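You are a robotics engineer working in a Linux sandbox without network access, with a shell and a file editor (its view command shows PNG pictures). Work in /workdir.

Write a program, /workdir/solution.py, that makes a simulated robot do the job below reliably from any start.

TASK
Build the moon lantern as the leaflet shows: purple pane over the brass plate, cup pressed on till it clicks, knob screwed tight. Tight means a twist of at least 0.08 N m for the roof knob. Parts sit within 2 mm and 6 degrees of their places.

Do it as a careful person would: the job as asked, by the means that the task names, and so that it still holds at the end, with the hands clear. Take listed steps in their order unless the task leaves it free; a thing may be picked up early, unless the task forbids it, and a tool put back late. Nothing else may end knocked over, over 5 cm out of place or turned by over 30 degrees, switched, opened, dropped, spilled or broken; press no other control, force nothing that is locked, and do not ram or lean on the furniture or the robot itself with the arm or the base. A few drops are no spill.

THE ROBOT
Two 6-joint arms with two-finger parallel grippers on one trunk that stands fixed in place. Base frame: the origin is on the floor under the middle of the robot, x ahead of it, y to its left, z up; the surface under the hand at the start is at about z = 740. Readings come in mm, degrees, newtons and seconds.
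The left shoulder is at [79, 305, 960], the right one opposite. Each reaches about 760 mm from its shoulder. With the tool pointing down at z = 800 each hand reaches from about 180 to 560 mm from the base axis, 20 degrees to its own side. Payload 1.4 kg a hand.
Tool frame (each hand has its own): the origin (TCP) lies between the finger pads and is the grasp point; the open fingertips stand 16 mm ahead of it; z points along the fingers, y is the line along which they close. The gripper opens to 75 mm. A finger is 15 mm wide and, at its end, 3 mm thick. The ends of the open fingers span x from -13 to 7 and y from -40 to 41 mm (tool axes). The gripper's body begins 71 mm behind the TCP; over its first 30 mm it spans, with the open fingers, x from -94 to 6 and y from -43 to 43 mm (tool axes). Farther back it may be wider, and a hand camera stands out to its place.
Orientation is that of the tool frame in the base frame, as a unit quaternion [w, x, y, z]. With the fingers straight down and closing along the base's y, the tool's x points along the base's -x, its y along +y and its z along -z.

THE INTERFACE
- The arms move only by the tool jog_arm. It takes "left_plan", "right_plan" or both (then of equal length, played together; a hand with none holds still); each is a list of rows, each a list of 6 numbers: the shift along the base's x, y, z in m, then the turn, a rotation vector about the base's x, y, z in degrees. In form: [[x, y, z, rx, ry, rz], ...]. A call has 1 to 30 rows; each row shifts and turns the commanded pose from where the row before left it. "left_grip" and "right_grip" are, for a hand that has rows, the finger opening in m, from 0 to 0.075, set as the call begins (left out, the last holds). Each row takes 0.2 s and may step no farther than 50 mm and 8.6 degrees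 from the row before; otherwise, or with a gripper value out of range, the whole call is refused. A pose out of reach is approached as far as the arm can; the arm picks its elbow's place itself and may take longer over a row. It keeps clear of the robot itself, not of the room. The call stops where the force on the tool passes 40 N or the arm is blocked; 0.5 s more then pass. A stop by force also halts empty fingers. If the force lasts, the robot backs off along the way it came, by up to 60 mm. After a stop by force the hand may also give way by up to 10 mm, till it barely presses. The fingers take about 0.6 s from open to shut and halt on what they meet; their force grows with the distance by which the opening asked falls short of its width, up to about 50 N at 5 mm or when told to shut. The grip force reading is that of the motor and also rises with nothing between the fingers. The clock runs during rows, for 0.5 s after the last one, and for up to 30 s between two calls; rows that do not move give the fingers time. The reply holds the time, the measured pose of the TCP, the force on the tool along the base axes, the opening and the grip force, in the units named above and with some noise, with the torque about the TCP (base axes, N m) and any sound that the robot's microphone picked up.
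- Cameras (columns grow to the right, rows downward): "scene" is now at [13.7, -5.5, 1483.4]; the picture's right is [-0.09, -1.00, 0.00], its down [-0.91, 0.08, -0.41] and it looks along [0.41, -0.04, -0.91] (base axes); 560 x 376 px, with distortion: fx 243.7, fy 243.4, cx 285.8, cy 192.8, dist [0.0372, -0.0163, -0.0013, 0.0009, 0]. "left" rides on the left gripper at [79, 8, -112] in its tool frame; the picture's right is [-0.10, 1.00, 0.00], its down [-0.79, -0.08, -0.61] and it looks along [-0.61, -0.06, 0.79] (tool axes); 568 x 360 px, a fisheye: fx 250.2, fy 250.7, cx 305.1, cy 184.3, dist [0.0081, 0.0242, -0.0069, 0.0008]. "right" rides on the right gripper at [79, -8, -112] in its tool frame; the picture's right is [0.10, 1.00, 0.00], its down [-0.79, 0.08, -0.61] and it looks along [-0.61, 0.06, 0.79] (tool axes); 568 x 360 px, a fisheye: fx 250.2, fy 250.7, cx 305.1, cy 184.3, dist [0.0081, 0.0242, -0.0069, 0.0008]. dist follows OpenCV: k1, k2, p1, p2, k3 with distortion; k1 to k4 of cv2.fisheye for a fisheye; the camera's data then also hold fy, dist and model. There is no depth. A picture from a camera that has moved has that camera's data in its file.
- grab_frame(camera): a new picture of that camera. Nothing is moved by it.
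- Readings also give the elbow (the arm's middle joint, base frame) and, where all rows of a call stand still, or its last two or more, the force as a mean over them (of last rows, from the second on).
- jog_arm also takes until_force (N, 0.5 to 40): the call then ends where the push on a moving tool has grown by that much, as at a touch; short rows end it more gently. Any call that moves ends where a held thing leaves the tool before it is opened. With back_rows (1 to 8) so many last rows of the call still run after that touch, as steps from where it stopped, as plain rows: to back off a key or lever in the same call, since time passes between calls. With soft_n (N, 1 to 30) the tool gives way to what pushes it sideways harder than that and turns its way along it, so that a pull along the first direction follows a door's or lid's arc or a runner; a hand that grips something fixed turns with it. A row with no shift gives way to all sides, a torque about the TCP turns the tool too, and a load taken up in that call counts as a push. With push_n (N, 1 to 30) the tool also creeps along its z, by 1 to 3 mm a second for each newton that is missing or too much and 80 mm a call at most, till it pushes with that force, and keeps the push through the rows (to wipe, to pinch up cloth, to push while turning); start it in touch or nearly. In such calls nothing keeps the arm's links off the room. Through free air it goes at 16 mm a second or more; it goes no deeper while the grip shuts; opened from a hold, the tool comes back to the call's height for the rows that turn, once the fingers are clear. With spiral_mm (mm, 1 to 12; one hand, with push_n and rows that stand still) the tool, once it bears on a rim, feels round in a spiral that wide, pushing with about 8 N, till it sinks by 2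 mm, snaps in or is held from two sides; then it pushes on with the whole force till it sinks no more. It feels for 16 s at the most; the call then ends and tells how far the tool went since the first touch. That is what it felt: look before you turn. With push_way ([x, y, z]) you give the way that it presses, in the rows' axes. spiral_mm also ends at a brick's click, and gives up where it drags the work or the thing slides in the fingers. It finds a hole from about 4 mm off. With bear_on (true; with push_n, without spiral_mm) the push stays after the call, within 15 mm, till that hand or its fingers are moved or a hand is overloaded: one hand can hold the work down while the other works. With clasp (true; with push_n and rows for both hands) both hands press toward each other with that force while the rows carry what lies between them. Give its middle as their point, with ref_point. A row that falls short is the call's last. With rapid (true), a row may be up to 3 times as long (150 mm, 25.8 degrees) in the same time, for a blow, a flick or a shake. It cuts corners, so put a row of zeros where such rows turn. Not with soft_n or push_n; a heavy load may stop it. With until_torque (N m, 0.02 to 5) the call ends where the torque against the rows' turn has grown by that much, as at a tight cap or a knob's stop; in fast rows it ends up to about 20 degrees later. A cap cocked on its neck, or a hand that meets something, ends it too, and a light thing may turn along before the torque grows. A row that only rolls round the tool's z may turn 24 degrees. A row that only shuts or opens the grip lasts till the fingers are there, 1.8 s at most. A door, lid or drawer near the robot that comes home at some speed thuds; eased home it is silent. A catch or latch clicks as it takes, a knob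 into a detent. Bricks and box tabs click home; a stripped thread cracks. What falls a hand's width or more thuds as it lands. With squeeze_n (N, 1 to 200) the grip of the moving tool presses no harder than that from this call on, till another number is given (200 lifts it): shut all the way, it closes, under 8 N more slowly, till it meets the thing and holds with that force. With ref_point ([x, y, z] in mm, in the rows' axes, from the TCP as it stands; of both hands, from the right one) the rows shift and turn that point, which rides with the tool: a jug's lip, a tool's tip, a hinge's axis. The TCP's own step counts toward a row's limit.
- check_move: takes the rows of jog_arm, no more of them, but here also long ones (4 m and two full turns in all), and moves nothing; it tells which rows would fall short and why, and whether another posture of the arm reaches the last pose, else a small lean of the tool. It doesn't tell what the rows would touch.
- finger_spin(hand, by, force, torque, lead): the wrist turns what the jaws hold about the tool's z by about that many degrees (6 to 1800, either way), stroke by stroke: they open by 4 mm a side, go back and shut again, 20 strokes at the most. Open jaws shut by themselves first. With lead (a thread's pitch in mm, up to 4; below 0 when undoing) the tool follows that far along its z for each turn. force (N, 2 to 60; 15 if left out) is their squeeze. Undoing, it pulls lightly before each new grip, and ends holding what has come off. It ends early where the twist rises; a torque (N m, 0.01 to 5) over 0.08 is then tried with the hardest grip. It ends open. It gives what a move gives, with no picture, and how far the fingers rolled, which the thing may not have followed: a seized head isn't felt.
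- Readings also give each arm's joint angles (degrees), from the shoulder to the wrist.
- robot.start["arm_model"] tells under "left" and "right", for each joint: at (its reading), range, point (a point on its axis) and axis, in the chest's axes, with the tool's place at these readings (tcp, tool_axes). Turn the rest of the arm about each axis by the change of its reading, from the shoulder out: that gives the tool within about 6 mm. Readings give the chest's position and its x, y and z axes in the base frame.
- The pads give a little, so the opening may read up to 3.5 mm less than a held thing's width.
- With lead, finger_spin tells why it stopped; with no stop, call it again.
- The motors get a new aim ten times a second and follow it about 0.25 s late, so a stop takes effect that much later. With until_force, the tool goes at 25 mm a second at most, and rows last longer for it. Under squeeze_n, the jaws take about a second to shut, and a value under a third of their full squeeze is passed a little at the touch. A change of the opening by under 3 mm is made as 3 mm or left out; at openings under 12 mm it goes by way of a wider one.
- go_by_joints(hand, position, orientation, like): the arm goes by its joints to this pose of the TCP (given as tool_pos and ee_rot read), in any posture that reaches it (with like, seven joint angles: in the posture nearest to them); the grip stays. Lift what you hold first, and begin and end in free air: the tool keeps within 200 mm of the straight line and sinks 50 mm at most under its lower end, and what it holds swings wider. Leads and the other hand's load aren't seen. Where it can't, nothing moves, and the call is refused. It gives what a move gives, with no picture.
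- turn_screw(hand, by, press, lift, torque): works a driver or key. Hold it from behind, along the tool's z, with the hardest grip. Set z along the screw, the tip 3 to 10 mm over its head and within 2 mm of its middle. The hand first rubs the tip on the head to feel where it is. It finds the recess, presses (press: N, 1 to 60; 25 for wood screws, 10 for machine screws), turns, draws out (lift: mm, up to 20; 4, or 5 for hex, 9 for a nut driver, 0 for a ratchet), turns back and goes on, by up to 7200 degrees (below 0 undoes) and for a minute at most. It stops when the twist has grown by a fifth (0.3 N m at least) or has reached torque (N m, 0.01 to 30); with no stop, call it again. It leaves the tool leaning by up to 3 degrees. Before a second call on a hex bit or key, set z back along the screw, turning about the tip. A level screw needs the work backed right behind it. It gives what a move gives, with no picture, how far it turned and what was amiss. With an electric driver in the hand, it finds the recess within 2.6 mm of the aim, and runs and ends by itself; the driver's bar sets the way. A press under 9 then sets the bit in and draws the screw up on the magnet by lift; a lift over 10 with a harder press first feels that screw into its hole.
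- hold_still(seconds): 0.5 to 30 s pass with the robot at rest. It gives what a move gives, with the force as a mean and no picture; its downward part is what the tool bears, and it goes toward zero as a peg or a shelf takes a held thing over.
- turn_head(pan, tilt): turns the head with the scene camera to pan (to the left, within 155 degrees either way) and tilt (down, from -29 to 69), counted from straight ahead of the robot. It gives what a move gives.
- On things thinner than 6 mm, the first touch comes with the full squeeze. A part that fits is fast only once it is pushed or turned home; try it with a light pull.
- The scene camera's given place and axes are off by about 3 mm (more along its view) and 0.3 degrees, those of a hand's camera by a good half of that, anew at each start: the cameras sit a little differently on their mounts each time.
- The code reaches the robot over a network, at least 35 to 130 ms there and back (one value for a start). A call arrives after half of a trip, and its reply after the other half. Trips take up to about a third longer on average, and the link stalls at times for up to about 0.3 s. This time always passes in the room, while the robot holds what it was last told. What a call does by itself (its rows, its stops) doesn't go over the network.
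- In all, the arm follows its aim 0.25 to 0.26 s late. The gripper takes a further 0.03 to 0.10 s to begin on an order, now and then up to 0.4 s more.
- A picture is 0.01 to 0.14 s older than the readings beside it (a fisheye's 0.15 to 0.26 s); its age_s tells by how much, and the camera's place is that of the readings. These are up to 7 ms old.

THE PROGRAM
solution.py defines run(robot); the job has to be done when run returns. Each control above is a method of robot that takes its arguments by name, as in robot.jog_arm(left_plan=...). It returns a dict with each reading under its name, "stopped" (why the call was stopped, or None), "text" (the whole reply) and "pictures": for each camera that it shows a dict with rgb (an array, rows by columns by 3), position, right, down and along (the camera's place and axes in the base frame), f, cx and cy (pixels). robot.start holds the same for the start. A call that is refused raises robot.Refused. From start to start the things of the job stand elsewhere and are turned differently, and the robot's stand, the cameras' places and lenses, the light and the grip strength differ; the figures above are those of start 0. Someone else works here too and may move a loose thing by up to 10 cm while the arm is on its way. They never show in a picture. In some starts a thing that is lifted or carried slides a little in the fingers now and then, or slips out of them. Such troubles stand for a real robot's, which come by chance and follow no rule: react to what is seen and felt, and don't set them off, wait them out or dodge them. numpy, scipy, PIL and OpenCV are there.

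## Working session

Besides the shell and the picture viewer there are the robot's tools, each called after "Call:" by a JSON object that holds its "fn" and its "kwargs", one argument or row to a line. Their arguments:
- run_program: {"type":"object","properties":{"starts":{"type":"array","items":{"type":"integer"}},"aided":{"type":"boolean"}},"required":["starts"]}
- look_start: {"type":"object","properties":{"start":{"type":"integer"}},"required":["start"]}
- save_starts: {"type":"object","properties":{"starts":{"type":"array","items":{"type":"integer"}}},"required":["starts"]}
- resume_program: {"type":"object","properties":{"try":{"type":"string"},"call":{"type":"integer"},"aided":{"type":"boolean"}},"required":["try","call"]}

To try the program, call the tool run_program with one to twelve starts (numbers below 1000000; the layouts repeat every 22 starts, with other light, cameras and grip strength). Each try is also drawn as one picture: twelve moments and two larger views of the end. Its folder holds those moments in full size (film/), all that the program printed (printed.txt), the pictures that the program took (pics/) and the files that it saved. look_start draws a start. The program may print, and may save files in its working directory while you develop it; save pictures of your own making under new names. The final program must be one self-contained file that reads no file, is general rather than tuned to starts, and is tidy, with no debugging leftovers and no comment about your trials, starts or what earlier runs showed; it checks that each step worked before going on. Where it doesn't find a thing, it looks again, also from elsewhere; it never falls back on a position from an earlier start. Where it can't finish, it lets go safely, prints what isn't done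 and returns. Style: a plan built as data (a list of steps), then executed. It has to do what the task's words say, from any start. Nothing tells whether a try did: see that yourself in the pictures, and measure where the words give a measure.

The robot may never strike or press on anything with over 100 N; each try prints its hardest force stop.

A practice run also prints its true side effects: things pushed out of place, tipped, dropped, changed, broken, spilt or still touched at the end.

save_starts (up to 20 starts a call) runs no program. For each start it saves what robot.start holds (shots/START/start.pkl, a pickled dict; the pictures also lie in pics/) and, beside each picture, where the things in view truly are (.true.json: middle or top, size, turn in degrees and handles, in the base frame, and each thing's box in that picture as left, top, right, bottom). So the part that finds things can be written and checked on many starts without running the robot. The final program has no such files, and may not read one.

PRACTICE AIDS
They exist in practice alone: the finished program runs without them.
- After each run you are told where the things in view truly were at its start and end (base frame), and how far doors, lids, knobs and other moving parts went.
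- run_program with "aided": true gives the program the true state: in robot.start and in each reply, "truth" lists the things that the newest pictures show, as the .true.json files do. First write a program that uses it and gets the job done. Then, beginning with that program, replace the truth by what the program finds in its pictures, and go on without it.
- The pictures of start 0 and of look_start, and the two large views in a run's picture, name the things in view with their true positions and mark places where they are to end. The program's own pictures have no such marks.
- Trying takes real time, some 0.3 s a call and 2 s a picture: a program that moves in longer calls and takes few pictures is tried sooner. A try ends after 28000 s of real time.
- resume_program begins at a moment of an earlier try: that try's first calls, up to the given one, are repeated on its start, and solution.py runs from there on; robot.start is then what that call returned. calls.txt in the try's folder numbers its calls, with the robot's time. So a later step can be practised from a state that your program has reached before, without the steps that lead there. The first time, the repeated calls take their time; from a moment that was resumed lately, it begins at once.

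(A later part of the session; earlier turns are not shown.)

```bash
cd /workdir && wc -l src/*.py && cat src/a_geom.py src/b_kin.py src/c_parts.py
```

```text
  204 src/a_geom.py
   77 src/b_kin.py
  122 src/c_parts.py
  155 src/d_picture.py
  399 src/e_belief.py
  101 src/f_arm.py
  214 src/g_plan.py
   66 src/h_eyes.py
  264 src/i_skills.py
 1602 total
import os

os.environ.setdefault("OPENBLAS_NUM_THREADS", "1")

import cv2
import numpy as np
from scipy.optimize import linear_sum_assignment
from scipy.spatial import ConvexHull
from scipy.spatial.transform import Rotation

inv = np.linalg.inv
norm = np.linalg.norm
UP = np.array([0.0, 0.0, 1.0])
TABLE = 740.0
HANDS = ("left", "right")

# Ranges of hue, saturation and brightness, once the picture is balanced so that the table has TABLE_COLOUR.
TABLE_COLOUR = np.float32([0.55, 0.69, 0.56])
COLOURS = {
    "table": ((106, 150), (0.11, 0.40), (0.20, 9)),
    "walnut": ((-15, 42), (0.08, 0.56), (0.10, 0.56)),
    "beech": ((32, 66), (0.16, 0.48), (0.32, 9)),
    "copper": ((8, 33), (0.46, 9), (0.15, 9)),
    "brass": ((32, 68), (0.44, 9), (0.12, 9)),
    "white": ((-999, 106), (-1, 0.23), (0.45, 9)),
    "paper": ((-999, 999), (-1, 0.13), (0.50, 9)),
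    "black": ((-999, 999), (-1, 0.34), (-1, 0.31)),
    "purple": ((-115, -55), (0.22, 9), (0.12, 9)),
    "orange": ((14, 38), (0.45, 9), (0.25, 9)),
    "teal": ((158, 195), (0.38, 9), (0.15, 9)),
    "yellow": ((40, 66), (0.44, 9), (0.20, 9)),
}


# ---------------------------------------------------------------- poses (4 x 4, mm)

def unit(v):
    return v / (norm(v, axis=-1, keepdims=True) + 1e-12)


def rot(w):
    angle = float(np.sqrt(w[0] * w[0] + w[1] * w[1] + w[2] * w[2]))
    if angle < 1e-12:
        return np.eye(3)
    k = cross_matrix(w) / angle
    return np.eye(3) + np.sin(angle) * k + (1 - np.cos(angle)) * k @ k


def rotvec(r):
    return Rotation.from_matrix(r).as_rotvec()


def pose(r=None, p=None):
    m = np.eye(4)
    if r is not None:
        m[:3, :3] = r
    if p is not None:
        m[:3, 3] = p
    return m


def shift(x=0.0, y=0.0, z=0.0):
    return pose(p=(x, y, z))


def turn(x=0.0, y=0.0, z=0.0):
    return pose(rot(np.radians([x, y, z])))


def twist(v):
    return pose(rot(v[3:]), v[:3])


def untwist(m):
    return np.r_[m[:3, 3], rotvec(m[:3, :3])]


def cross_matrix(v):
    return np.array([[0, -v[2], v[1]], [v[2], 0, -v[0]], [-v[1], v[0], 0]])


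def adjoint(m):
    """Carries a twist from the frame m into the frame that m is given in."""
    a = np.zeros((6, 6))
    a[:3, :3] = a[3:, 3:] = m[:3, :3]
    a[:3, 3:] = cross_matrix(m[:3, 3]) @ m[:3, :3]
    return a


def apply(m, points):
    return np.asarray(points, float) @ m[:3, :3].T + m[:3, 3]


def yaw_of(m):
    return np.degrees(np.arctan2(m[1, 0], m[0, 0]))


def tilt_of(m):
    return np.degrees(np.arccos(np.clip(m[2, 2], -1, 1)))


def wrap(angle, period=360.0):
    return (angle + period / 2) % period - period / 2


def spread(x, y, z, rx, ry, rz):
    """Standard deviations of a pose, given in mm and degrees."""
    return np.r_[x, y, z, np.radians([rx, ry, rz])]


# ---------------------------------------------------------------- shapes

def rect(a, b, z, x=0.0, y=0.0):
    return np.array([[x + i * a / 2, y + j * b / 2, z] for i, j in ((1, 1), (-1, 1), (-1, -1), (1, -1))])


def circle(diameter, z, x=0.0, y=0.0, count=16):
    t = np.arange(count) * 2 * np.pi / count
    return np.c_[x + diameter / 2 * np.cos(t), y + diameter / 2 * np.sin(t), np.full(count, float(z))]


class Shape:
    """A rigid thing as convex solids, which hide what is behind them, and edges, which are looked for."""

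    def __init__(self):
        self.solids, self.edges, self.corners = [], [], []

    def solid(self, *rings, colour=None):
        points = np.vstack(rings)
        planes = np.unique(ConvexHull(points).equations.round(5), axis=0)
        middle = (points.min(0) + points.max(0)) / 2
        self.solids.append((planes, middle, norm(points - middle, axis=1).max(), colour))
        self.corners.append(points)
        return self

    def outline(self, *rings, hole=False):
        """Edges of the surface through a rising stack of rings; a single ring is a mark on a top face."""
        count = len(rings[0])
        nxt = np.roll(np.arange(count), -1)
        sides = [unit(np.cross(b[nxt] - a, b - a[nxt])) * (-1 if hole else 1) for a, b in zip(rings, rings[1:])]
        top = np.tile(UP, (count, 1))
        faces = [-top] + sides + [top] if sides else [top, top]
        for k, ring in enumerate(rings):
            for i in range(count):
                n1, n2 = faces[k][i], faces[k + 1][i]
                self.edges.append((ring[i], ring[nxt[i]], n1, n2, not sides or n1 @ n2 < 0.85))
        for k, side in enumerate(sides):
            for i in range(count):
                self.edges.append((rings[k][i], rings[k + 1][i], side[i - 1], side[i], side[i - 1] @ side[i] < 0.85))
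        return self

    def body(self, *rings, colour=None):
        return self.solid(*rings, colour=colour).outline(*rings)

    def done(self, step=2.5):
        rows = []
        for k, (a, b, _, _, _) in enumerate(self.edges):
            count = max(1, int(round(norm(b - a) / step)))
            keep = range(1, count - 1) if count > 6 else range(count)
            rows += [(k, (i + 0.5) / count) for i in keep]
        self.edge = np.array([r[0] for r in rows], int)
        self.part = np.array([r[1] for r in rows])
        a, b, self.n1, self.n2, self.sharp = (np.array([e[i] for e in self.edges])[self.edge] for i in range(5))
        self.points, self.along = a + self.part[:, None] * (b - a), unit(b - a)
        self.box = np.array([np.vstack(self.corners).min(0), np.vstack(self.corners).max(0)])
        self.middle, self.radius = self.box.mean(0), norm(self.box[1] - self.box[0]) / 2
        self.colours = np.array([list(COLOURS).index(s[3]) if s[3] else -1 for s in self.solids] + [-1])
        return self

    def hit(self, eye, ends, grow=0.0):
        """For lines from eye to ends: the share of the way at which each first meets the shape, and the solid met."""
        way = ends - eye
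        length = norm(way, axis=1)
        first, which = np.full(len(ends), np.inf), np.full(len(ends), -1)
        for k, (planes, middle, radius, _) in enumerate(self.solids):
            to = middle - eye
            near = np.flatnonzero(to @ to - (way @ to / length) ** 2 < (radius + 2 * abs(grow)) ** 2)
            if not len(near):
                continue
            rate = way[near] @ planes[:, :3].T
            rate[np.abs(rate) < 1e-9] = 1e-9
            t = (grow - planes[:, :3] @ eye - planes[:, 3]) / rate
            enter, leave = np.where(rate < 0, t, 0).max(1), np.where(rate > 0, t, np.inf).min(1)
            met = (enter < leave) & (enter < first[near])
            first[near[met]], which[near[met]] = enter[met], k
        return first, which

    def distance(self, points):
        """A lower bound of each point's distance from the shape; below zero inside."""
        return np.min([(points @ s[0][:, :3].T + s[0][:, 3]).max(1) for s in self.solids], axis=0)

    def skin(self, step):
        """Points about a step apart all over the surface."""
        grid = np.stack(np.meshgrid(*[np.linspace(a, b, int((b - a) / step) + 2) for a, b in self.box.T]), -1)
        points = [self.points[::max(1, int(step / 4))]]
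        for planes, *_ in self.solids:
            near = grid.reshape(-1, 3)
            near = near[np.abs((near @ planes[:, :3].T + planes[:, 3]).max(1)) < step / 2]
            for _ in range(3):
                depth = near @ planes[:, :3].T + planes[:, 3]
                near = near - planes[depth.argmax(1), :3] * depth.max(1)[:, None]
            points.append(near)
        points = np.vstack(self.corners + points)
        return points[np.unique(np.floor(points / (0.8 * step)), axis=0, return_index=True)[1]]


# ---------------------------------------------------------------- arm kinematics

SHOULDER_OFFSET, UPPER_ARM, FOREARM, WRIST = 20.0, 264.0, np.array([-60.0, 0.0, 245.0]), 74.0
TCP_FROM_WRIST = np.array([44.0, 0.0, 166.3])


def about(axis, angle):
    """Rotations about one base axis, for an array of angles."""
    i, j = (axis + 1) % 3, (axis + 2) % 3
    r = np.zeros(np.shape(angle) + (3, 3))
    r[..., axis, axis] = 1
    r[..., i, i] = r[..., j, j] = np.cos(angle)
    r[..., j, i] = np.sin(angle)
    r[..., i, j] = -r[..., j, i]
    return r


class Chain:
    """One arm. Joints, in radians: azimuth, three pitches, side tilt and roll. Works on arrays of postures."""

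    def __init__(self, start, hand):
        model, used = start["arm_model"][hand], [0, 1, 3, 4, 5, 6]
        self.used, self.side = used, 1 if hand == "left" else -1
        self.sign = np.array([-self.side, 1, 1, 1, -self.side, -self.side])
        self.zero = np.radians([0, 0, 0, 0, 90, 0])
        self.low, self.high = np.sort([self.joints(column) for column in np.array(model["range"]).T], axis=0)
        self.origin = np.array(start["chest position"]) + [*model["point"][0][:2], model["point"][1][2]]

    def joints(self, angles):
        return self.sign * (np.radians(np.asarray(angles, float)[self.used]) - self.zero)

    def links(self, q):
        """The joints' points (6), their axes (6) and the tool's pose."""
        q = np.asarray(q)
        swing = about(2, q[..., 0])
        upper, fore, wrist = (swing @ about(1, q[..., 1:k].sum(-1)) for k in (2, 3, 4))
        tilted = wrist @ about(0, q[..., 4])
        points = [self.origin + 0 * swing[..., 0]]
        for step in (SHOULDER_OFFSET * swing[..., 0], UPPER_ARM * upper[..., 2], fore @ FOREARM, WRIST * wrist[..., 2]):
            points.append(points[-1] + step)
        tool = np.zeros(q.shape[:-1] + (4, 4))
        tool[..., :3, :3] = tilted @ about(2, q[..., 5])
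        tool[..., :3, 3] = points[-1] + tool[..., :3, :3] @ TCP_FROM_WRIST
        tool[..., 3, 3] = 1
        axes = [swing[..., 2]] + [swing[..., 1]] * 3 + [wrist[..., 0], tilted[..., 2]]
        return np.stack(points + points[-1:], -2), np.stack(axes, -2), tool

    def tool(self, q):
        return self.links(q)[2]

    def jacobian(self, q):
        points, axes, tool = self.links(q)
        return np.vstack([np.cross(axes, tool[:3, 3] - points).T, axes.T])

    def solve(self, tool):
        """Postures for tool poses, and how many degrees each keeps from the limits (below zero: out of reach)."""
        r = tool[..., :3, :3]
        wrist = tool[..., :3, 3] - r @ TCP_FROM_WRIST - self.origin
        azimuth = np.arctan2(wrist[..., 1], wrist[..., 0])
        r = about(2, -azimuth) @ r
        pitch = np.arctan2(r[..., 0, 2], r[..., 2, 2]) % (2 * np.pi)
        out = np.hypot(wrist[..., 0], wrist[..., 1]) - SHOULDER_OFFSET - WRIST * np.sin(pitch)
        up = wrist[..., 2] - WRIST * np.cos(pitch)
        fore, span = norm(FOREARM), np.hypot(out, up)
        cos = (span ** 2 - UPPER_ARM ** 2 - fore ** 2) / (2 * UPPER_ARM * fore)
        bend = np.arccos(np.clip(cos, -1, 1))
        shoulder = np.arctan2(out, up) - np.arctan2(fore * np.sin(bend), UPPER_ARM + fore * np.cos(bend))
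        elbow = bend - np.arctan2(FOREARM[0], FOREARM[2])
        q = np.stack([azimuth, shoulder, elbow, pitch - shoulder - elbow,
                      -np.arcsin(np.clip(r[..., 1, 2], -1, 1)), np.arctan2(r[..., 1, 0], r[..., 1, 1])], -1)
        return q, np.where(cos > 1, -10 - 100 * (cos - 1), self.room(q))

    def room(self, q):
        straight = np.degrees(q[..., 2] + np.arctan2(FOREARM[0], FOREARM[2]))
        return np.minimum(np.degrees(np.minimum(q - self.low, self.high - q).min(-1)), (straight - 15) / 2)


# ---------------------------------------------------------------- the kit

QUARTERS = [turn(z=90 * k) for k in range(4)]
PANES = ("purple", "orange", "teal", "yellow")
DECK = 22.0


def block(a, b, low, high, x=0.0, y=0.0):
    return rect(a, b, low, x, y), rect(a, b, high, x, y)


def turned(*profile):
    return [circle(diameter, z, count=32 if profile[0][0] > 15 else 12) for diameter, z in profile]


def base_shape():
    shape = Shape().body(*block(132, 132, 0, DECK), colour="walnut")
    for quarter in QUARTERS:
        shape.outline(apply(quarter, rect(14.4, 14.4, DECK, 45, 45)))
    return shape.body(*turned((6, DECK), (6, 28)), colour="brass")


def post_shape():
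    corner = [(10, 10), (2.5, 10), (2.5, 5), (-2.5, 5), (-2.5, 10), (-10, 10)]
    ring = np.array(corner + [(-10, -10)] + [(y, x) for x, y in corner[:0:-1]], float)
    shape = Shape().solid(*block(20, 20, 0, 100), colour="black")
    shape.outline(*[np.c_[ring, np.full(len(ring), z)] for z in (0, 100)])
    shape.body(*block(13, 13, -12, 0), colour="black")
    return shape.body(*turned((7, 100), (7, 108), (4, 110)), colour="brass")


def crown_shape():
    shape = Shape().outline(*block(120, 120, 0, 12)).outline(*block(60, 60, 0, 12), hole=True)
    for quarter in QUARTERS:
        shape.solid(*[apply(quarter, ring) for ring in block(120, 30, 0, 12, 0, 45)], colour="walnut")
        shape.outline(apply(quarter, circle(7.8, 12, 45, 45)))
    return shape


def roof_shape():
    shape = Shape().body(*block(112, 112, 10, 12.6), rect(32, 32, 35.6), colour="copper")
    shape.body(*block(27.7, 27.7, 35.6, 56), colour="copper").body(*block(59, 59, 0, 10), colour="copper")
    return shape.body(*turned((6, 56), (6, 66.6)), colour="brass")


def knob_shape():
    shape = Shape().body(*turned((22.3, 0), (22.3, 3), (28, 6.3), (28, 20), (20, 25), (4, 30.4)), colour="brass")
    return shape.solid(*turned((4, 30), (1, 35)), colour="brass")


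SHAPES = {
    "base": base_shape().done(4),
    "post": post_shape().done(),
    "crown": crown_shape().done(4),
    "roof": roof_shape().done(3),
    "knob": knob_shape().done(),
    "cup": Shape().body(*turned((44, 0), (44, 20)), colour="brass").done(),
    "candle": Shape().body(*turned((36.5, 0), (36.5, 41)), colour="white")
                     .solid(*turned((4, 41), (9, 51), (1, 62))).done(),
    "post rack": Shape().body(*block(250, 56, 0, 20), colour="beech").done(5),
    "pane rack": Shape().body(*block(104, 216, 0, 23.5), colour="beech").done(5),
    "leaflet": Shape().body(rect(2, 420, 0, -67), rect(2, 420, 272, 67), colour="paper").done(12),
    **{pane: Shape().body(*block(79, 4, 0, 98), colour=pane).done() for pane in PANES},
}

RACK_OF_POSTS = [shift(60 * i - 90, 0, 20) @ QUARTERS[i % 2] for i in range(4)]
RACK_OF_PANES = [shift(0, 56 * i - 84, 8) for i in range(4)]
POSTS = ("post 1", "post 2", "post 3", "post 4")
PLATE = np.array([[x, -62.5, DECK] for x in range(-24, 25, 4)])

# How a thing may rest on the table: its pose there, the turns to try, and the height at which to lay out a picture.
RESTS = {
    "leaflet": [(np.eye(4), range(-40, 41, 10), 0)],
    "pane rack": [(np.eye(4), range(0, 180, 10), 23)],
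    "post rack": [(np.eye(4), range(0, 180, 10), 20)],
    "roof": [(np.eye(4), range(0, 90, 10), 12)],
    "base": [(np.eye(4), range(0, 90, 10), DECK)],
    "crown": [(np.eye(4), range(0, 90, 10), 12)],
    "cup": [(np.eye(4), [0], 12)],
    "candle": [(np.eye(4), [0], 22)],
    "knob": [(shift(z=14) @ turn(y=90), range(0, 360, 30), 14), (np.eye(4), [0], 14)],
}
SYMMETRY = {"pane rack": 180, "post rack": 180, "roof": 90, "base": 90, "crown": 90}
PLAY = {  # how far a thing may be from its place in another one
    "post": spread(0.4, 0.4, 0.1, 0.2, 0.2, 1.5), "pane": spread(0.4, 0.3, 0.3, 0.3, 0.2, 0.4),
    "racked pane": spread(1.5, 1, 0.1, 2.5, 0.1, 0.7), "cup": spread(0.3, 0.3, 0.3, 0.3, 0.3, 0),
    "candle": spread(0.6, 0.6, 0.5, 0.3, 0.3, 0), "crown": spread(0.7, 0.7, 0.3, 0.2, 0.2, 0.7),
    "roof": spread(0.5, 0.5, 0.5, 0.2, 0.2, 0.7), "knob": spread(0.3, 0.3, 1, 0.5, 0.5, 0),
}


def kind(name):
    return "post" if name in POSTS else "pane" if name in PANES else name


def shape_of(name):
    return SHAPES["post" if name in POSTS else name]


# ---------------------------------------------------------------- the robot's own shapes

def finger_shape(side):
    sections = ((-63, -58, 25), (-50, -50, 25.5), (-7, -21, 8.5), (16, -4, 3))
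    rings = [rect(6 - back, thick, z, (6 + back) / 2, side * thick / 2) for z, back, thick in sections]
    return Shape().body(*rings[:2]).body(*rings[1:3]).body(*rings[2:]).done(6)


def palm_shape():
    shape = Shape()
    for x in (-69, -19):
        shape.body(*block(50, 86, -101, -64, x), rect(50, 86, -63, x))
    shape.body(*[circle(76, z, -44, 0, 8) for z in (-200, -150, -101)])
    return shape.body(*block(76, 16, -128, -108, 28)).done(12)


FINGERS = [(side, finger_shape(side)) for side in (1, -1)]
PALM = palm_shape()
CAMERA = Shape().body(*block(32, 32, -28, 4)).done(10)
LINK = Shape().body(*block(90, 90, -45, 300)).done(60)
STAND = Shape().body(*block(400, 820, 860, 922, -34)).done(200)
```

```bash
cd /workdir && cat src/d_picture.py src/e_belief.py
```

```text
# ---------------------------------------------------------------- pictures

TURNS = 8


class Picture:
    """One picture with its lens, and maps of where it shows each colour and edges of each direction."""

    def __init__(self, camera, data):
        self.camera, self.rgb = camera, np.asarray(data["rgb"])
        self.focal = np.array([data["f"], data.get("fy", data["f"])])
        self.centre = np.array([data["cx"], data["cy"]])
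        self.lens, self.fisheye = np.asarray(data["dist"], float), data["model"] == "fisheye"
        left, _, right = np.linalg.svd(np.array([data["right"], data["down"], data["along"]]).T)
        self.told = pose(left @ right, data["position"])
        self.size = np.array(self.rgb.shape[1::-1])
        self.light = ((np.arange(256) / 255) ** 2.2).astype(np.float32)[self.rgb]
        self.maps = {}

    def project(self, points):
        k = self.lens
        if self.fisheye:
            radius = np.hypot(points[..., 0], points[..., 1]) + 1e-9
            angle = np.arctan2(radius, points[..., 2])
            a2 = angle * angle
            scale = angle * (1 + a2 * (k[0] + a2 * (k[1] + a2 * (k[2] + a2 * k[3])))) / radius
            return points[..., :2] * scale[..., None] * self.focal + self.centre
        x, y = (np.clip(points[..., i] / np.maximum(points[..., 2], 1), -2, 2) for i in (0, 1))
        r2 = x * x + y * y
        scale = 1 + r2 * (k[0] + r2 * (k[1] + r2 * k[4]))
        return np.stack([x * scale + 2 * k[2] * x * y + k[3] * (r2 + 2 * x * x),
                         y * scale + k[2] * (r2 + 2 * y * y) + 2 * k[3] * x * y], -1) * self.focal + self.centre

    def shows(self, points):
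        pixels = self.project(points)
        ahead = unit(points)[..., 2] > 0.45
        return ahead & (pixels > 4).all(-1) & (pixels < self.size - 5).all(-1)

    def sample(self, image, pixels):
        pixels = pixels.astype(np.float32)
        return cv2.remap(image, pixels[..., 0], pixels[..., 1], cv2.INTER_LINEAR)

    def table_colour(self, eye, known=None):
        """The commonest tint where the table must be, or the known one if too little of it is in view."""
        x, y = np.meshgrid(np.arange(340, 700, 6.0), np.arange(-450, 550, 6.0))
        points = apply(inv(eye), np.stack([x, y, 0 * x + TABLE], -1))
        shown = self.shows(points)
        values = self.sample(self.rgb, self.project(points))[shown].astype(np.float32) / 255
        values = values[(values[:, 1] > 0.25) & (values[:, 1] > 1.03 * values[:, [0, 2]].max(1))]
        if known is not None and len(values) < 1500 or not len(values):
            return TABLE_COLOUR if known is None else known
        return np.median(values, 0)

    def classify(self, table):
        hsv = cv2.cvtColor(self.rgb * (TABLE_COLOUR / table / 255).astype(np.float32), cv2.COLOR_RGB2HSV)
        channels = ((hsv[..., 0] + 130) % 360 - 130, hsv[..., 1].copy(), hsv[..., 2].copy())
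        self.colour = np.zeros((len(COLOURS) + 1,) + self.rgb.shape[:2], np.float32)
        for image, ranges in zip(self.colour, COLOURS.values()):
            depth = [np.minimum(c - low, high - c) / soft for c, (low, high), soft in zip(channels, ranges, (7, 0.1, 0.1))]
            np.clip(np.minimum(np.minimum(depth[0], depth[1]), depth[2]) + 0.5, 0, 1, out=image)

    def stack(self, blur):
        """The colour maps followed by the edge maps, blurred and flattened."""
        if not self.maps:
            smooth = cv2.GaussianBlur(self.rgb.astype(np.float32), (0, 0), 0.7)
            gx, gy = (cv2.Sobel(smooth, -1, *order, scale=1 / 8) for order in ((1, 0), (0, 1)))
            total = np.ones((1, 3), np.float32)
            xx, yy, xy = (cv2.transform(a * b, total) for a, b in ((gx, gx), (gy, gy), (gx, gy)))
            same, differ = (xx - yy) / (xx + yy + 60), 2 * xy / (xx + yy + 60)
            angles = np.arange(TURNS, dtype=np.float32) * np.float32(2 * np.pi / TURNS)
            self.maps[0] = [*self.colour] + [same * np.cos(a) + differ * np.sin(a) for a in angles]
        if blur not in self.maps:
            self.maps[blur] = np.array([cv2.GaussianBlur(m, (0, 0), blur) for m in self.maps[0]]).ravel()
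        return self.maps[blur]

    def flat_index(self, channel, pixels):
        column = np.clip(np.rint(pixels[..., 0]).astype(int), 0, self.size[0] - 1)
        row = np.clip(np.rint(pixels[..., 1]).astype(int), 0, self.size[1] - 1)
        return (channel * self.size[1] + row) * self.size[0] + column

    def edges_near(self, pixels, normals, reach):
        """Along each normal: the offset of the likeliest edge, and its contrast (zero where there is none)."""
        offsets = np.arange(-reach - 1.5, reach + 1.51, 0.5)
        line = pixels[:, None] + offsets[None, :, None] * normals[:, None]
        aside = normals[:, None, ::-1] * [0.8, -0.8]
        profile = sum(self.sample(self.light, line + k * aside) for k in (-1, 0, 1)) / 3
        slope = norm(profile[:, 2:] - profile[:, :-2], axis=2) / np.sqrt(profile.mean((1, 2)) + 0.01)[:, None]
        before, here, after, offsets = slope[:, :-2], slope[:, 1:-1], slope[:, 2:], offsets[2:-2]
        merit = (here >= before) * (here >= after) * here / (here + 0.12) * np.exp(-0.5 * (offsets / reach) ** 2)
        best, rows = merit.argmax(1), np.arange(len(pixels))
        a, b, c = before[rows, best], here[rows, best], after[rows, best]
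        offset = offsets[best] + 0.25 * np.clip((a - c) / np.minimum(a - 2 * b + c, -1e-9), -1, 1)
        return offset, b * (merit[rows, best] > 0)


def hidden(eye, points, bodies):
    """Which of the points lie behind one of the bodies, each given as pose, shape and margin."""
    behind = np.zeros(len(points), bool)
    way = unit(points - eye)
    for place, shape, margin in bodies:
        to = apply(place, shape.middle) - eye
        near = np.flatnonzero(~behind & (to @ to - np.maximum(way @ to, 0) ** 2 < (shape.radius + margin) ** 2))
        if len(near):
            back = inv(place)
            behind[near] = shape.hit(apply(back, eye), apply(back, points[near]), margin)[0] < 1
    return behind


class Outline:
    """The points on a thing's edges that a camera should see, with the colour due on either side of each."""

    def __init__(self, picture, shape, seen_from, bodies):
        eye = inv(seen_from)[:3, 3]
        view = eye - shape.points
        one, other = (shape.n1 * view).sum(1), (shape.n2 * view).sum(1)
        keep = np.flatnonzero(np.where(shape.sharp, (one > 0) | (other > 0), one * other < 0))
        keep = keep[shape.hit(eye, shape.points[keep], -0.15)[0] > 1]
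        self.whole = len(keep)
        keep = keep[picture.shows(apply(seen_from, shape.points[keep]))]
        keep = keep[~hidden(np.zeros(3), apply(seen_from, shape.points[keep]), bodies)]
        points, along, view = shape.points[keep], shape.along[keep], view[keep]
        across = unit(np.cross(view, along)) * (norm(view, axis=1) / picture.focal[0])[:, None]
        pixels = picture.project(apply(seen_from, points))
        ahead = picture.project(apply(seen_from, points + along)) - pixels
        normals = unit(ahead)[:, ::-1] * [1, -1]
        normals *= np.sign(((picture.project(apply(seen_from, points + across)) - pixels) * normals).sum(1))[:, None]
        solid = shape.hit(eye, np.vstack([points + k * across for k in (0.4, -0.4, 1.6, -1.6)]))[1].reshape(4, -1)
        rim = (solid[:2] < 0).any(0)
        gaps = pixels[None] - pixels[:, None]
        crowded = ((np.abs((gaps * normals[:, None]).sum(2)) < 2.2) & (np.abs(normals @ normals.T) > 0.8)
                   & (np.abs((gaps * unit(ahead)[:, None]).sum(2)) < np.maximum(2.5, 2.5 * norm(ahead, axis=1))[:, None])
                   & (norm(np.cross(points[None] - points[:, None], along[:, None]), axis=2) > 1.5)).any(1)
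        use = (rim | ~crowded) & (norm(ahead, axis=1) * norm(view, axis=1) > 0.15 * picture.focal[0])
        self.share = len(keep) / max(self.whole, 1)
        self.points, self.normals, self.rim = points[use], normals[use], rim[use]
        self.sides = shape.colours[solid[2:, use]]
        self.pixel_mm = norm(view[use], axis=1) / picture.focal[0]

    def pixels(self, picture, seen_from):
        """Where the points fall, and how that changes with a twist of the thing."""
        points = apply(seen_from, self.points)
        pixels = picture.project(points)
        rate = np.stack([(picture.project(points + 0.01 * axis) - pixels) / 0.01 for axis in seen_from[:3, :3].T], -1)
        return pixels, np.concatenate([rate, np.cross(self.points[:, None], rate)], -1)

    def probes(self, pixels):
        """Places, maps and weights whose weighted sum is high where the thing is: its edges, and its colour inside only."""
        angle = np.arctan2(self.normals[:, 1], self.normals[:, 0])
        edge = len(COLOURS) + 1 + np.rint(angle / np.pi * TURNS).astype(int) % TURNS
        own = np.where(self.sides < 0, self.sides[::-1], self.sides)
        weight = np.where(self.sides < 0, -0.5, 0.5 + 0.3 * self.rim) * (own >= 0)
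        return (np.stack([pixels, pixels + 1.6 * self.normals, pixels - 1.6 * self.normals], 1),
                np.c_[edge, own.T % (len(COLOURS) + 1)], np.c_[0.5 + 0.5 * self.rim, weight.T])


# ---------------------------------------------------------------- what is where

ARM_ERRORS = {  # standard deviations; all but the last two blocks are joint errors in degrees
    "offset": [2.5] * 6, "gain": [0.6] * 6, "backlash": [0.08] * 6, "flex": [0.5] * 3, "drift": [0.25] * 6,
    "jitter": [0.04, 0.04, 0.04, 0.07, 0.07, 0.07], "origin": [1.5] * 3, "mount": [1.5, 1.5, 1.5, 0.2, 0.2, 0.2],
}
BACKLASH = np.radians([0.2, 0.05, 0.05, 0.2, 0.2, 0.2])
MID_POSTURE = np.radians([0, 40, 80, 50, 0, 0])
NAMES = tuple(RESTS) + POSTS + PANES
ON_TABLE = spread(0, 0, 0.15, 0.05, 0.05, 0)


class Belief:
    """A Kalman filter over the arms' errors, the cameras' errors and the poses of all things."""

    def __init__(self, arms):
        self.arms, self.block, sizes = arms, {}, []
        blocks = [((hand, key), size) for hand in HANDS for key, size in ARM_ERRORS.items()]
        for key, size in blocks + [("scene", [3, 3, 4, 0.3, 0.3, 0.3])] + [(name, [0] * 6) for name in NAMES]:
            self.block[key] = slice(len(sizes), len(sizes) + len(size))
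            sizes += list(size if key[1] == "origin" else spread(*size) if key[1] == "mount" or key == "scene"
                          else np.radians(size))
        self.sizes = np.array(sizes, float)
        self.x, self.cov = np.zeros(len(sizes)), np.diag(self.sizes ** 2)
        self.local, self.holder, self.parent = {}, {}, {}
        self.head = None

    # ---- arms and cameras

    def joint_errors(self, hand, q, slack):
        """The matrix that turns the state into the differences between true and read joint angles."""
        points, axes, _ = self.arms[hand].chain.links(q)
        rows = np.zeros((6, len(self.x)))
        for key, factor in (("offset", 1), ("gain", q - MID_POSTURE), ("backlash", slack), ("drift", 1), ("jitter", 1)):
            rows[:, self.block[hand, key]] = np.eye(6) * factor
        rows[1:4, self.block[hand, "flex"]] = np.diag(np.cross(axes[1], points[1:4] - points[4])[:, 2] / 400)
        return rows

    def tool(self, hand, q=None, slack=None, rate=False):
        """The true pose of a tool; with rate, also how it twists with the state."""
        arm = self.arms[hand]
        q, slack = arm.q if q is None else q, arm.slack if slack is None else slack
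        errors = self.joint_errors(hand, q, slack)
        points, axes, tool = arm.chain.links(q - BACKLASH * slack + errors @ self.x)
        tool[:3, 3] += self.x[self.block[hand, "origin"]]
        if not rate:
            return tool
        change = np.vstack([np.cross(points, axes).T, axes.T]) @ errors
        change[:3, self.block[hand, "origin"]] = np.eye(3)
        return tool, change

    def posture(self, hand):
        """The true joint angles."""
        arm = self.arms[hand]
        return arm.q - BACKLASH * arm.slack + self.joint_errors(hand, arm.q, arm.slack) @ self.x

    def solve(self, hand, tool):
        """The true joint angles for true tool poses, and how many degrees they keep from the limits."""
        chain = self.arms[hand].chain
        true, room = chain.solve(shift(*-self.x[self.block[hand, "origin"]]) @ tool)
        return true, np.minimum(room + 3, chain.room(true - self.x[self.block[hand, "offset"]]))

    def reading_for(self, hand, true, slack):
        errors = self.joint_errors(hand, true - self.x[self.block[hand, "offset"]], slack) @ self.x
        return true + BACKLASH * slack - errors + self.x[self.block[hand, "jitter"]]

    def arm_touched(self, hand):
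        """A touch takes up the play in the joints, and bends the arm."""
        block = self.block[hand, "jitter"]
        self.cov[block, block] += np.diag(np.radians([0.2, 0.15, 0.15, 0.25, 0.25, 0.2]) ** 2)

    def arm_moved(self, hand, by):
        """Errors that belong to one posture fade as the arm leaves it."""
        jitter = 0.95 * np.exp(-np.abs(by) / 0.01 - norm(by) / 0.05)
        for key, kept in (("drift", np.full(6, np.exp(-norm(by) / 0.8))), ("jitter", jitter)):
            block = self.block[hand, key]
            self.x[block] *= kept
            self.cov[block] *= kept[:, None]
            self.cov[:, block] *= kept
            self.cov[block, block] += np.diag(self.sizes[block] ** 2 * (1 - kept ** 2))

    def frame(self, key, local, hand):
        """The pose of something fixed to a hand or to the room, and how it twists with the state."""
        place, change = self.tool(hand, rate=True) if hand else (np.eye(4), np.zeros((6, len(self.x))))
        place = place @ local @ twist(self.x[self.block[key]])
        change[:, self.block[key]] += adjoint(place)
        return place, change

    def camera(self, name):
        if name == "scene":
            return self.frame("scene", self.head, None)
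        return self.frame((name, "mount"), self.arms[name].mount, name)

    # ---- things

    def thing(self, name):
        return self.frame(name, self.local[name], self.holder.get(name))

    def pose(self, name):
        hand = self.holder.get(name)
        return (self.tool(hand) if hand else np.eye(4)) @ self.local[name] @ twist(self.x[self.block[name]])

    def family(self, name):
        return [name] + [n for child in NAMES if self.parent.get(child) == name for n in self.family(child)]

    def root(self, name):
        return self.root(self.parent[name]) if name in self.parent else name

    def assign(self, name, local, change, noise):
        """Gives a thing a new pose, whose error is change times the state's error, plus noise."""
        block = self.block[name]
        self.local[name], self.x[block] = local, 0
        rows = change @ self.cov
        own = rows @ change.T + noise
        self.cov[block], self.cov[:, block] = rows, rows.T
        self.cov[block, block] = own

    @staticmethod
    def noise(place, sizes, about):
        carry = adjoint(inv(place) @ about) * sizes
< truncated lines 278-287 >
..., parent, offset, sizes):
        """A thing sits in another one."""
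        self.holder.pop(name, None)
        self.parent[name] = parent
        place, change = self.thing(parent)
        self.assign(name, place @ offset, adjoint(inv(place @ offset)) @ change, np.diag(sizes ** 2))

    def take(self, name, hand, grasp):
        """The fingers close: they centre and square the thing, and leave the rest of its pose as it was."""
        (place, change), (tool, tool_change) = self.thing(name), self.tool(hand, rate=True)
        free = np.array([1, 0, 1, 0, 1, 0])
        local = inv(grasp @ twist(free * untwist(inv(grasp) @ inv(place) @ tool)))
        change = adjoint(inv(local)) @ (free[:, None] * (adjoint(inv(tool)) @ (change - tool_change)))
        self.assign(name, local, change, self.noise(local, spread(0.7, 0.2, 0.7, 0.4, 1.0, 0.4), np.eye(4)))
        self.parent.pop(name, None)
        self.holder[name] = hand

    def set_down(self, name, place):
        """A held thing comes to rest on the table, in this pose or nearly."""
        about = shift(*apply(place, shape_of(name).middle)[:2], TABLE)
        level = np.array([1, 1, 0, 0, 0, 1])[:, None] * (adjoint(inv(about)) @ self.thing(name)[1])
        self.holder.pop(name)
        self.assign(name, place, adjoint(inv(place) @ about) @ level, self.noise(place, spread(3, 3, 0, 0, 0, 3) + ON_TABLE, about))

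    def relabel(self, name, by):
        """The same thing in the same spot, with its frame turned to another of its like sides."""
        change = np.zeros((6, len(self.x)))
        change[:, self.block[name]] = adjoint(inv(by))
        self.assign(name, self.local[name] @ twist(self.x[self.block[name]]) @ by, change, 0)

    def forget(self, name):
        for known in (self.local, self.holder, self.parent):
            known.pop(name, None)

    def loosen(self, name, sizes):
        """A thing, and all that sits in it, may have moved: on the table, or in the fingers."""
        hand = self.holder.get(name)
        about = self.tool(hand) if hand else shift(*apply(self.pose(name), shape_of(name).middle)[:2], TABLE)
        if name in self.parent:
            about = self.pose(name)
        carry = np.zeros((len(self.x), 6))
        for member in self.family(name):
            carry[self.block[member]] = adjoint(inv(self.pose(member)) @ about) * sizes
        self.cov += carry @ carry.T

    def copy(self):
        return self.x.copy(), self.cov.copy(), dict(self.local), dict(self.holder), dict(self.parent)

    def restore(self, saved):
        self.x, self.cov, self.local, self.holder, self.parent = (part.copy() for part in saved)

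    def hand_bodies(self, hand, tool=None):
        arm = self.arms[hand]
        tool = self.tool(hand) if tool is None else tool
        return [(tool @ shift(y=side * arm.width / 2), shape) for side, shape in FINGERS] + [(tool, PALM)]

    def arm_bodies(self, hand):
        arm = self.arms[hand]
        points, axes, _ = arm.chain.links(arm.q)
        bodies = self.hand_bodies(hand) + [(self.tool(hand) @ arm.mount, CAMERA)]
        for start, end in (points[1:3], points[2:4]):
            way = unit(end - start)
            bodies.append((pose(np.c_[np.cross(axes[1], way), axes[1], way], start), LINK))
        return bodies


# ---------------------------------------------------------------- fitting things to pictures

class Sight:
    """Fits the belief to one picture."""

    def __init__(self, belief, picture):
        self.belief, self.picture = belief, picture
        self.random = np.random.default_rng(0)

    def relative(self, names):
        """Each thing's pose as the camera sees it, and how these twist with the state."""
        eye, eye_change = self.belief.camera(self.picture.camera)
        things = [self.belief.thing(name) for name in names]
        return ([inv(eye) @ place for place, _ in things],
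                np.vstack([adjoint(inv(place)) @ (change - eye_change) for place, change in things]))

    def robot_bodies(self):
        bodies = [(np.eye(4), STAND, 6.0)]
        for hand in HANDS:
            own = hand == self.picture.camera
            bodies += [(p, s, 2.0 if own else 6.0) for p, s in (self.belief.hand_bodies if own else self.belief.arm_bodies)(hand)]
        return bodies

    def outlines(self, names):
        belief = self.belief
        back = inv(belief.camera(self.picture.camera)[0])
        places = {name: back @ belief.pose(name) for name in belief.local}
        robot = [(back @ place, shape, margin) for place, shape, margin in self.robot_bodies()]
        outlines = {}
        for name in names:
            shape = shape_of(name)
            if self.picture.shows(apply(places[name], shape.points[::7])).any():
                others = [(place, shape_of(n), -0.3 if belief.root(n) == belief.root(name) else 1.0)
                          for n, place in places.items() if n != name]
                outline = Outline(self.picture, shape, places[name], robot + others)
                if outline.rim.sum() >= 8:
                    outlines[name] = outline
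        return outlines

    def search(self, outlines):
        """Tries poses as widely as they are in doubt, and moves the belief to the one that matches best."""
        belief, picture = self.belief, self.picture
        places, change = self.relative(list(outlines))
        values, vectors = np.linalg.eigh(change @ belief.cov @ change.T)
        vectors, sizes = vectors[:, values > 1e-10], np.sqrt(values[values > 1e-10])
        probes, moves = [], []
        for k, (outline, place) in enumerate(zip(outlines.values(), places)):
            pixels, rate = outline.pixels(picture, place)
            probes.append(outline.probes(pixels))
            moves.append(rate @ (vectors * sizes)[6 * k:6 * k + 6])
        chosen = self.random.permutation(sum(map(len, moves)))[:160]
        spots, channels, weights = (np.concatenate(column)[chosen] for column in zip(*probes))
        moves = np.concatenate(moves)[chosen]
        _, reach, modes = np.linalg.svd(moves.reshape(2 * len(chosen), -1), full_matrices=False)
        reach /= np.sqrt(len(chosen))
        modes, reach = modes[reach > 0.4][:7], reach[reach > 0.4][:7]
        if not len(reach):
            return
        moves = (moves @ modes.T).reshape(-1, len(reach))
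        stages = ((2.5, int(np.clip(40 * reach[0] ** 2, 300, 2500)), 9.0), (2.5, 300, 3.0), (2.5, 200, 1.5),
                  (0.8, 300, 1.2), (0.8, 200, 0.6))
        best = np.zeros((1, len(reach)))
        for blur, count, step in stages[0 if reach[0] > 1.5 else 3:]:
            width = np.minimum(1.2, step / reach) if step < 9 else 1.2
            trials = best[self.random.integers(len(best), size=count)] + width * self.random.normal(size=(count, len(reach)))
            trials = np.vstack([best, trials])
            at = spots + (trials @ moves.T).reshape(len(trials), -1, 1, 2)
            score = (picture.stack(blur)[picture.flat_index(channels, at)] * weights).sum((1, 2)) / len(chosen)
            best = trials[np.argsort(0.004 * (trials ** 2).sum(1) - score)[:8]]
        belief.x += belief.cov @ change.T @ (vectors / sizes) @ (modes.T @ best[0])

    def measure(self, outline, place, reach):
        """The normal equations that the edges near an outline give for a twist of the thing, and how well it matches."""
        pixels, rate = outline.pixels(self.picture, place)
        offset, contrast = self.picture.edges_near(pixels, outline.normals, reach)
        rows = (rate * outline.normals[..., None]).sum(1)
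        sigma = np.hypot(0.3, 0.2 / outline.pixel_mm)
        clear = contrast ** 2 / (contrast ** 2 + 0.04 ** 2)
        weight = clear * (0.5 + 0.5 * outline.rim) / (1 + (offset / (sigma * max(1, reach / 1.5))) ** 2) ** 1.5
        weight *= min(1, 40 / len(pixels)) / sigma ** 2
        spots, channels, signs = outline.probes(pixels)
        tint = self.picture.colour.ravel()[self.picture.flat_index(channels[:, 1:], spots[:, 1:])]
        inside = signs[:, 1:] > 0
        met = clear * np.exp(-0.5 * (offset / (2.2 * sigma)) ** 2)
        match = np.sqrt(np.average(met, weights=0.15 + outline.rim) * min(1, 0.15 + tint[inside].sum() / max(inside.sum(), 1)))
        normal, middle = rows.T @ (rows * weight[:, None]), outline.points.mean(0)
        bias = np.hypot(0.12, 0.3 * outline.pixel_mm.mean())
        lever = np.sqrt(((outline.points - middle) ** 2).sum(1).mean())
        carry = adjoint(shift(*middle)) * np.repeat([bias, 0.6 * bias / lever], 3)
        damp = inv(np.eye(6) + normal @ carry @ carry.T)
        return damp @ normal, damp @ rows.T @ (weight * offset), match

    def fit(self, names, least=0.6):
        """Fits the things together and keeps what the well matched ones tell. Gives each seen thing's match."""
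        belief, before = self.belief, self.belief.x.copy()
        outlines = self.outlines(names)
        if outlines:
            self.search(outlines)
            outlines = self.outlines(names)
        if not outlines:
            belief.x = before
            return {}
        size = 6 * len(outlines)
        for reach in (3, 2, 1.5, 1.5, 1.5):
            places, change = self.relative(list(outlines))
            information, pull, matches = np.zeros((size, size)), np.zeros(size), {}
            for k, (name, outline) in enumerate(outlines.items()):
                block = slice(6 * k, 6 * k + 6)
                normal, gradient, matches[name] = self.measure(outline, places[k], reach)
                if matches[name] > (least if reach < 2 else least / 2):
                    information[block, block], pull[block] = normal, gradient
            gain = belief.cov @ change.T @ inv(np.eye(size) + information @ change @ belief.cov @ change.T)
            belief.x = before + gain @ (pull + information @ change @ (belief.x - before))
        belief.cov -= gain @ information @ change @ belief.cov
        belief.cov = (belief.cov + belief.cov.T) / 2
        self.shares = {name: outline.share for name, outline in outlines.items()}
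        return matches

    def tint(self, colour, points, skip):
        """How much of a colour those of the points show that are in view, and how many these are."""
        belief, picture = self.belief, self.picture
        eye = belief.camera(picture.camera)[0]
        bodies = self.robot_bodies() + [(belief.pose(n), shape_of(n), 1.0) for n in belief.local if n not in skip]
        points = apply(inv(eye), points)[~hidden(eye[:3, 3], points, bodies)]
        pixels = picture.project(points[picture.shows(points)])
        if not len(pixels):
            return 0.0, 0
        return float(picture.sample(picture.colour[list(COLOURS).index(colour)], pixels[None]).mean()), len(pixels)

    # ---- finding things anew

    def from_above(self, channel, height, skip=()):
        """A colour map laid flat at a height, on the table's grid, and where it is in plain view."""
        belief, picture = self.belief, self.picture
        eye = belief.camera(picture.camera)[0]
        points = np.dstack([*GRID, np.full(GRID[0].shape, TABLE + height)])
        seen = apply(inv(eye), points)
        cover = np.zeros(picture.rgb.shape[:2], np.uint8)
        bodies = [(belief.pose(n), shape_of(n)) for n in belief.local if n not in skip]
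        for place, shape in bodies + [body[:2] for body in self.robot_bodies()]:
            corners = apply(inv(eye) @ place, shape.points)
            corners = corners[unit(corners)[:, 2] > 0.2]
            if len(corners) > 2:
                cv2.fillConvexPoly(cover, cv2.convexHull(np.rint(picture.project(corners)).astype(np.int32)), 255)
        pixels = picture.project(seen)
        plain = picture.shows(seen) & (picture.sample(cv2.dilate(cover, np.ones((3, 3))), pixels) == 0)
        return picture.sample(picture.colour[channel], pixels) * plain, plain

    def guesses(self, name, region):
        """Lists of likely poses, one list for each place where the thing's colour lies amid bare table."""
        shape, found = shape_of(name), []
        for rest, yaws, height in RESTS[name]:
            skip = self.belief.family(name)
            (own, plain), (table, _) = (self.from_above(c, height, skip) for c in (shape.colours[0], 0))
            half = int(shape.radius / CELL) + 5
            for yaw in yaws:
                place = turn(z=yaw) @ shift(*-apply(rest, shape.middle)[:2]) @ rest
                inner = np.zeros((2 * half + 1,) * 2, np.float32)
                for corners in shape.corners:
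                    cells = np.rint(16 * (apply(place, corners)[:, :2] / CELL + half)).astype(np.int32)
                    cv2.fillConvexPoly(inner, cv2.convexHull(cells), 1, shift=4)
                ring = cv2.dilate(inner, np.ones((7, 7))) - cv2.dilate(inner, np.ones((3, 3)))
                inner, ring = inner / inner.sum(), ring / ring.sum()
                filled = cv2.filter2D(own * region, -1, inner - ring / 2)
                score = np.maximum(filled, 0) * (0.2 + cv2.filter2D(table + np.float32(0.4) * ~plain, -1, ring))
                found.append((score, place))
        for _ in range(3):
            peaks = [(score.max(), np.unravel_index(score.argmax(), score.shape), place) for score, place in found]
            peaks.sort(key=lambda peak: -peak[0])
            if peaks[0][0] < 0.1:
                return
            yield [shift(GRID[0][cell], GRID[1][cell], TABLE) @ place for value, cell, place in peaks[:12]
                   if value > (0.6 if shape.radius < 40 else 0.85) * peaks[0][0]]
            cell = peaks[0][1]
            for score, _ in found:
                score[np.hypot(GRID[0] - GRID[0][cell], GRID[1] - GRID[1][cell]) < shape.radius] = 0

    def find(self, name, region, contents=()):
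        """Looks for a thing in a region of the table. What sits in it, given as arguments for join, goes along."""
        belief, saved, best = self.belief, self.belief.copy(), (0.62, None)
        before, radius = belief.pose(name) if name in belief.local else None, shape_of(name).radius
        doubt = 6 if radius < 150 else 20
        for places in self.guesses(name, region):
            for place in places:
                if before is not None and name in SYMMETRY:
                    turned_by = yaw_of(place) - yaw_of(before)
                    place = place @ turn(z=wrap(turned_by, SYMMETRY[name]) - turned_by)
                belief.restore(saved)
                belief.put(name, place, spread(doubt, doubt, 0, 0, 0, 12 if radius < 40 else 5))
                for content in contents:
                    belief.join(*content)
                match = self.fit([name], 0.4).get(name, 0)
                if match > best[0]:
                    best = (match, belief.copy())
            if best[0] > 0.8:
                break
        belief.restore(best[1] or saved)
        return best[0] if best[1] else 0.0


CELL = 4.0
GRID = np.meshgrid(np.arange(100, 940, CELL), np.arange(-700, 760, CELL))
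```

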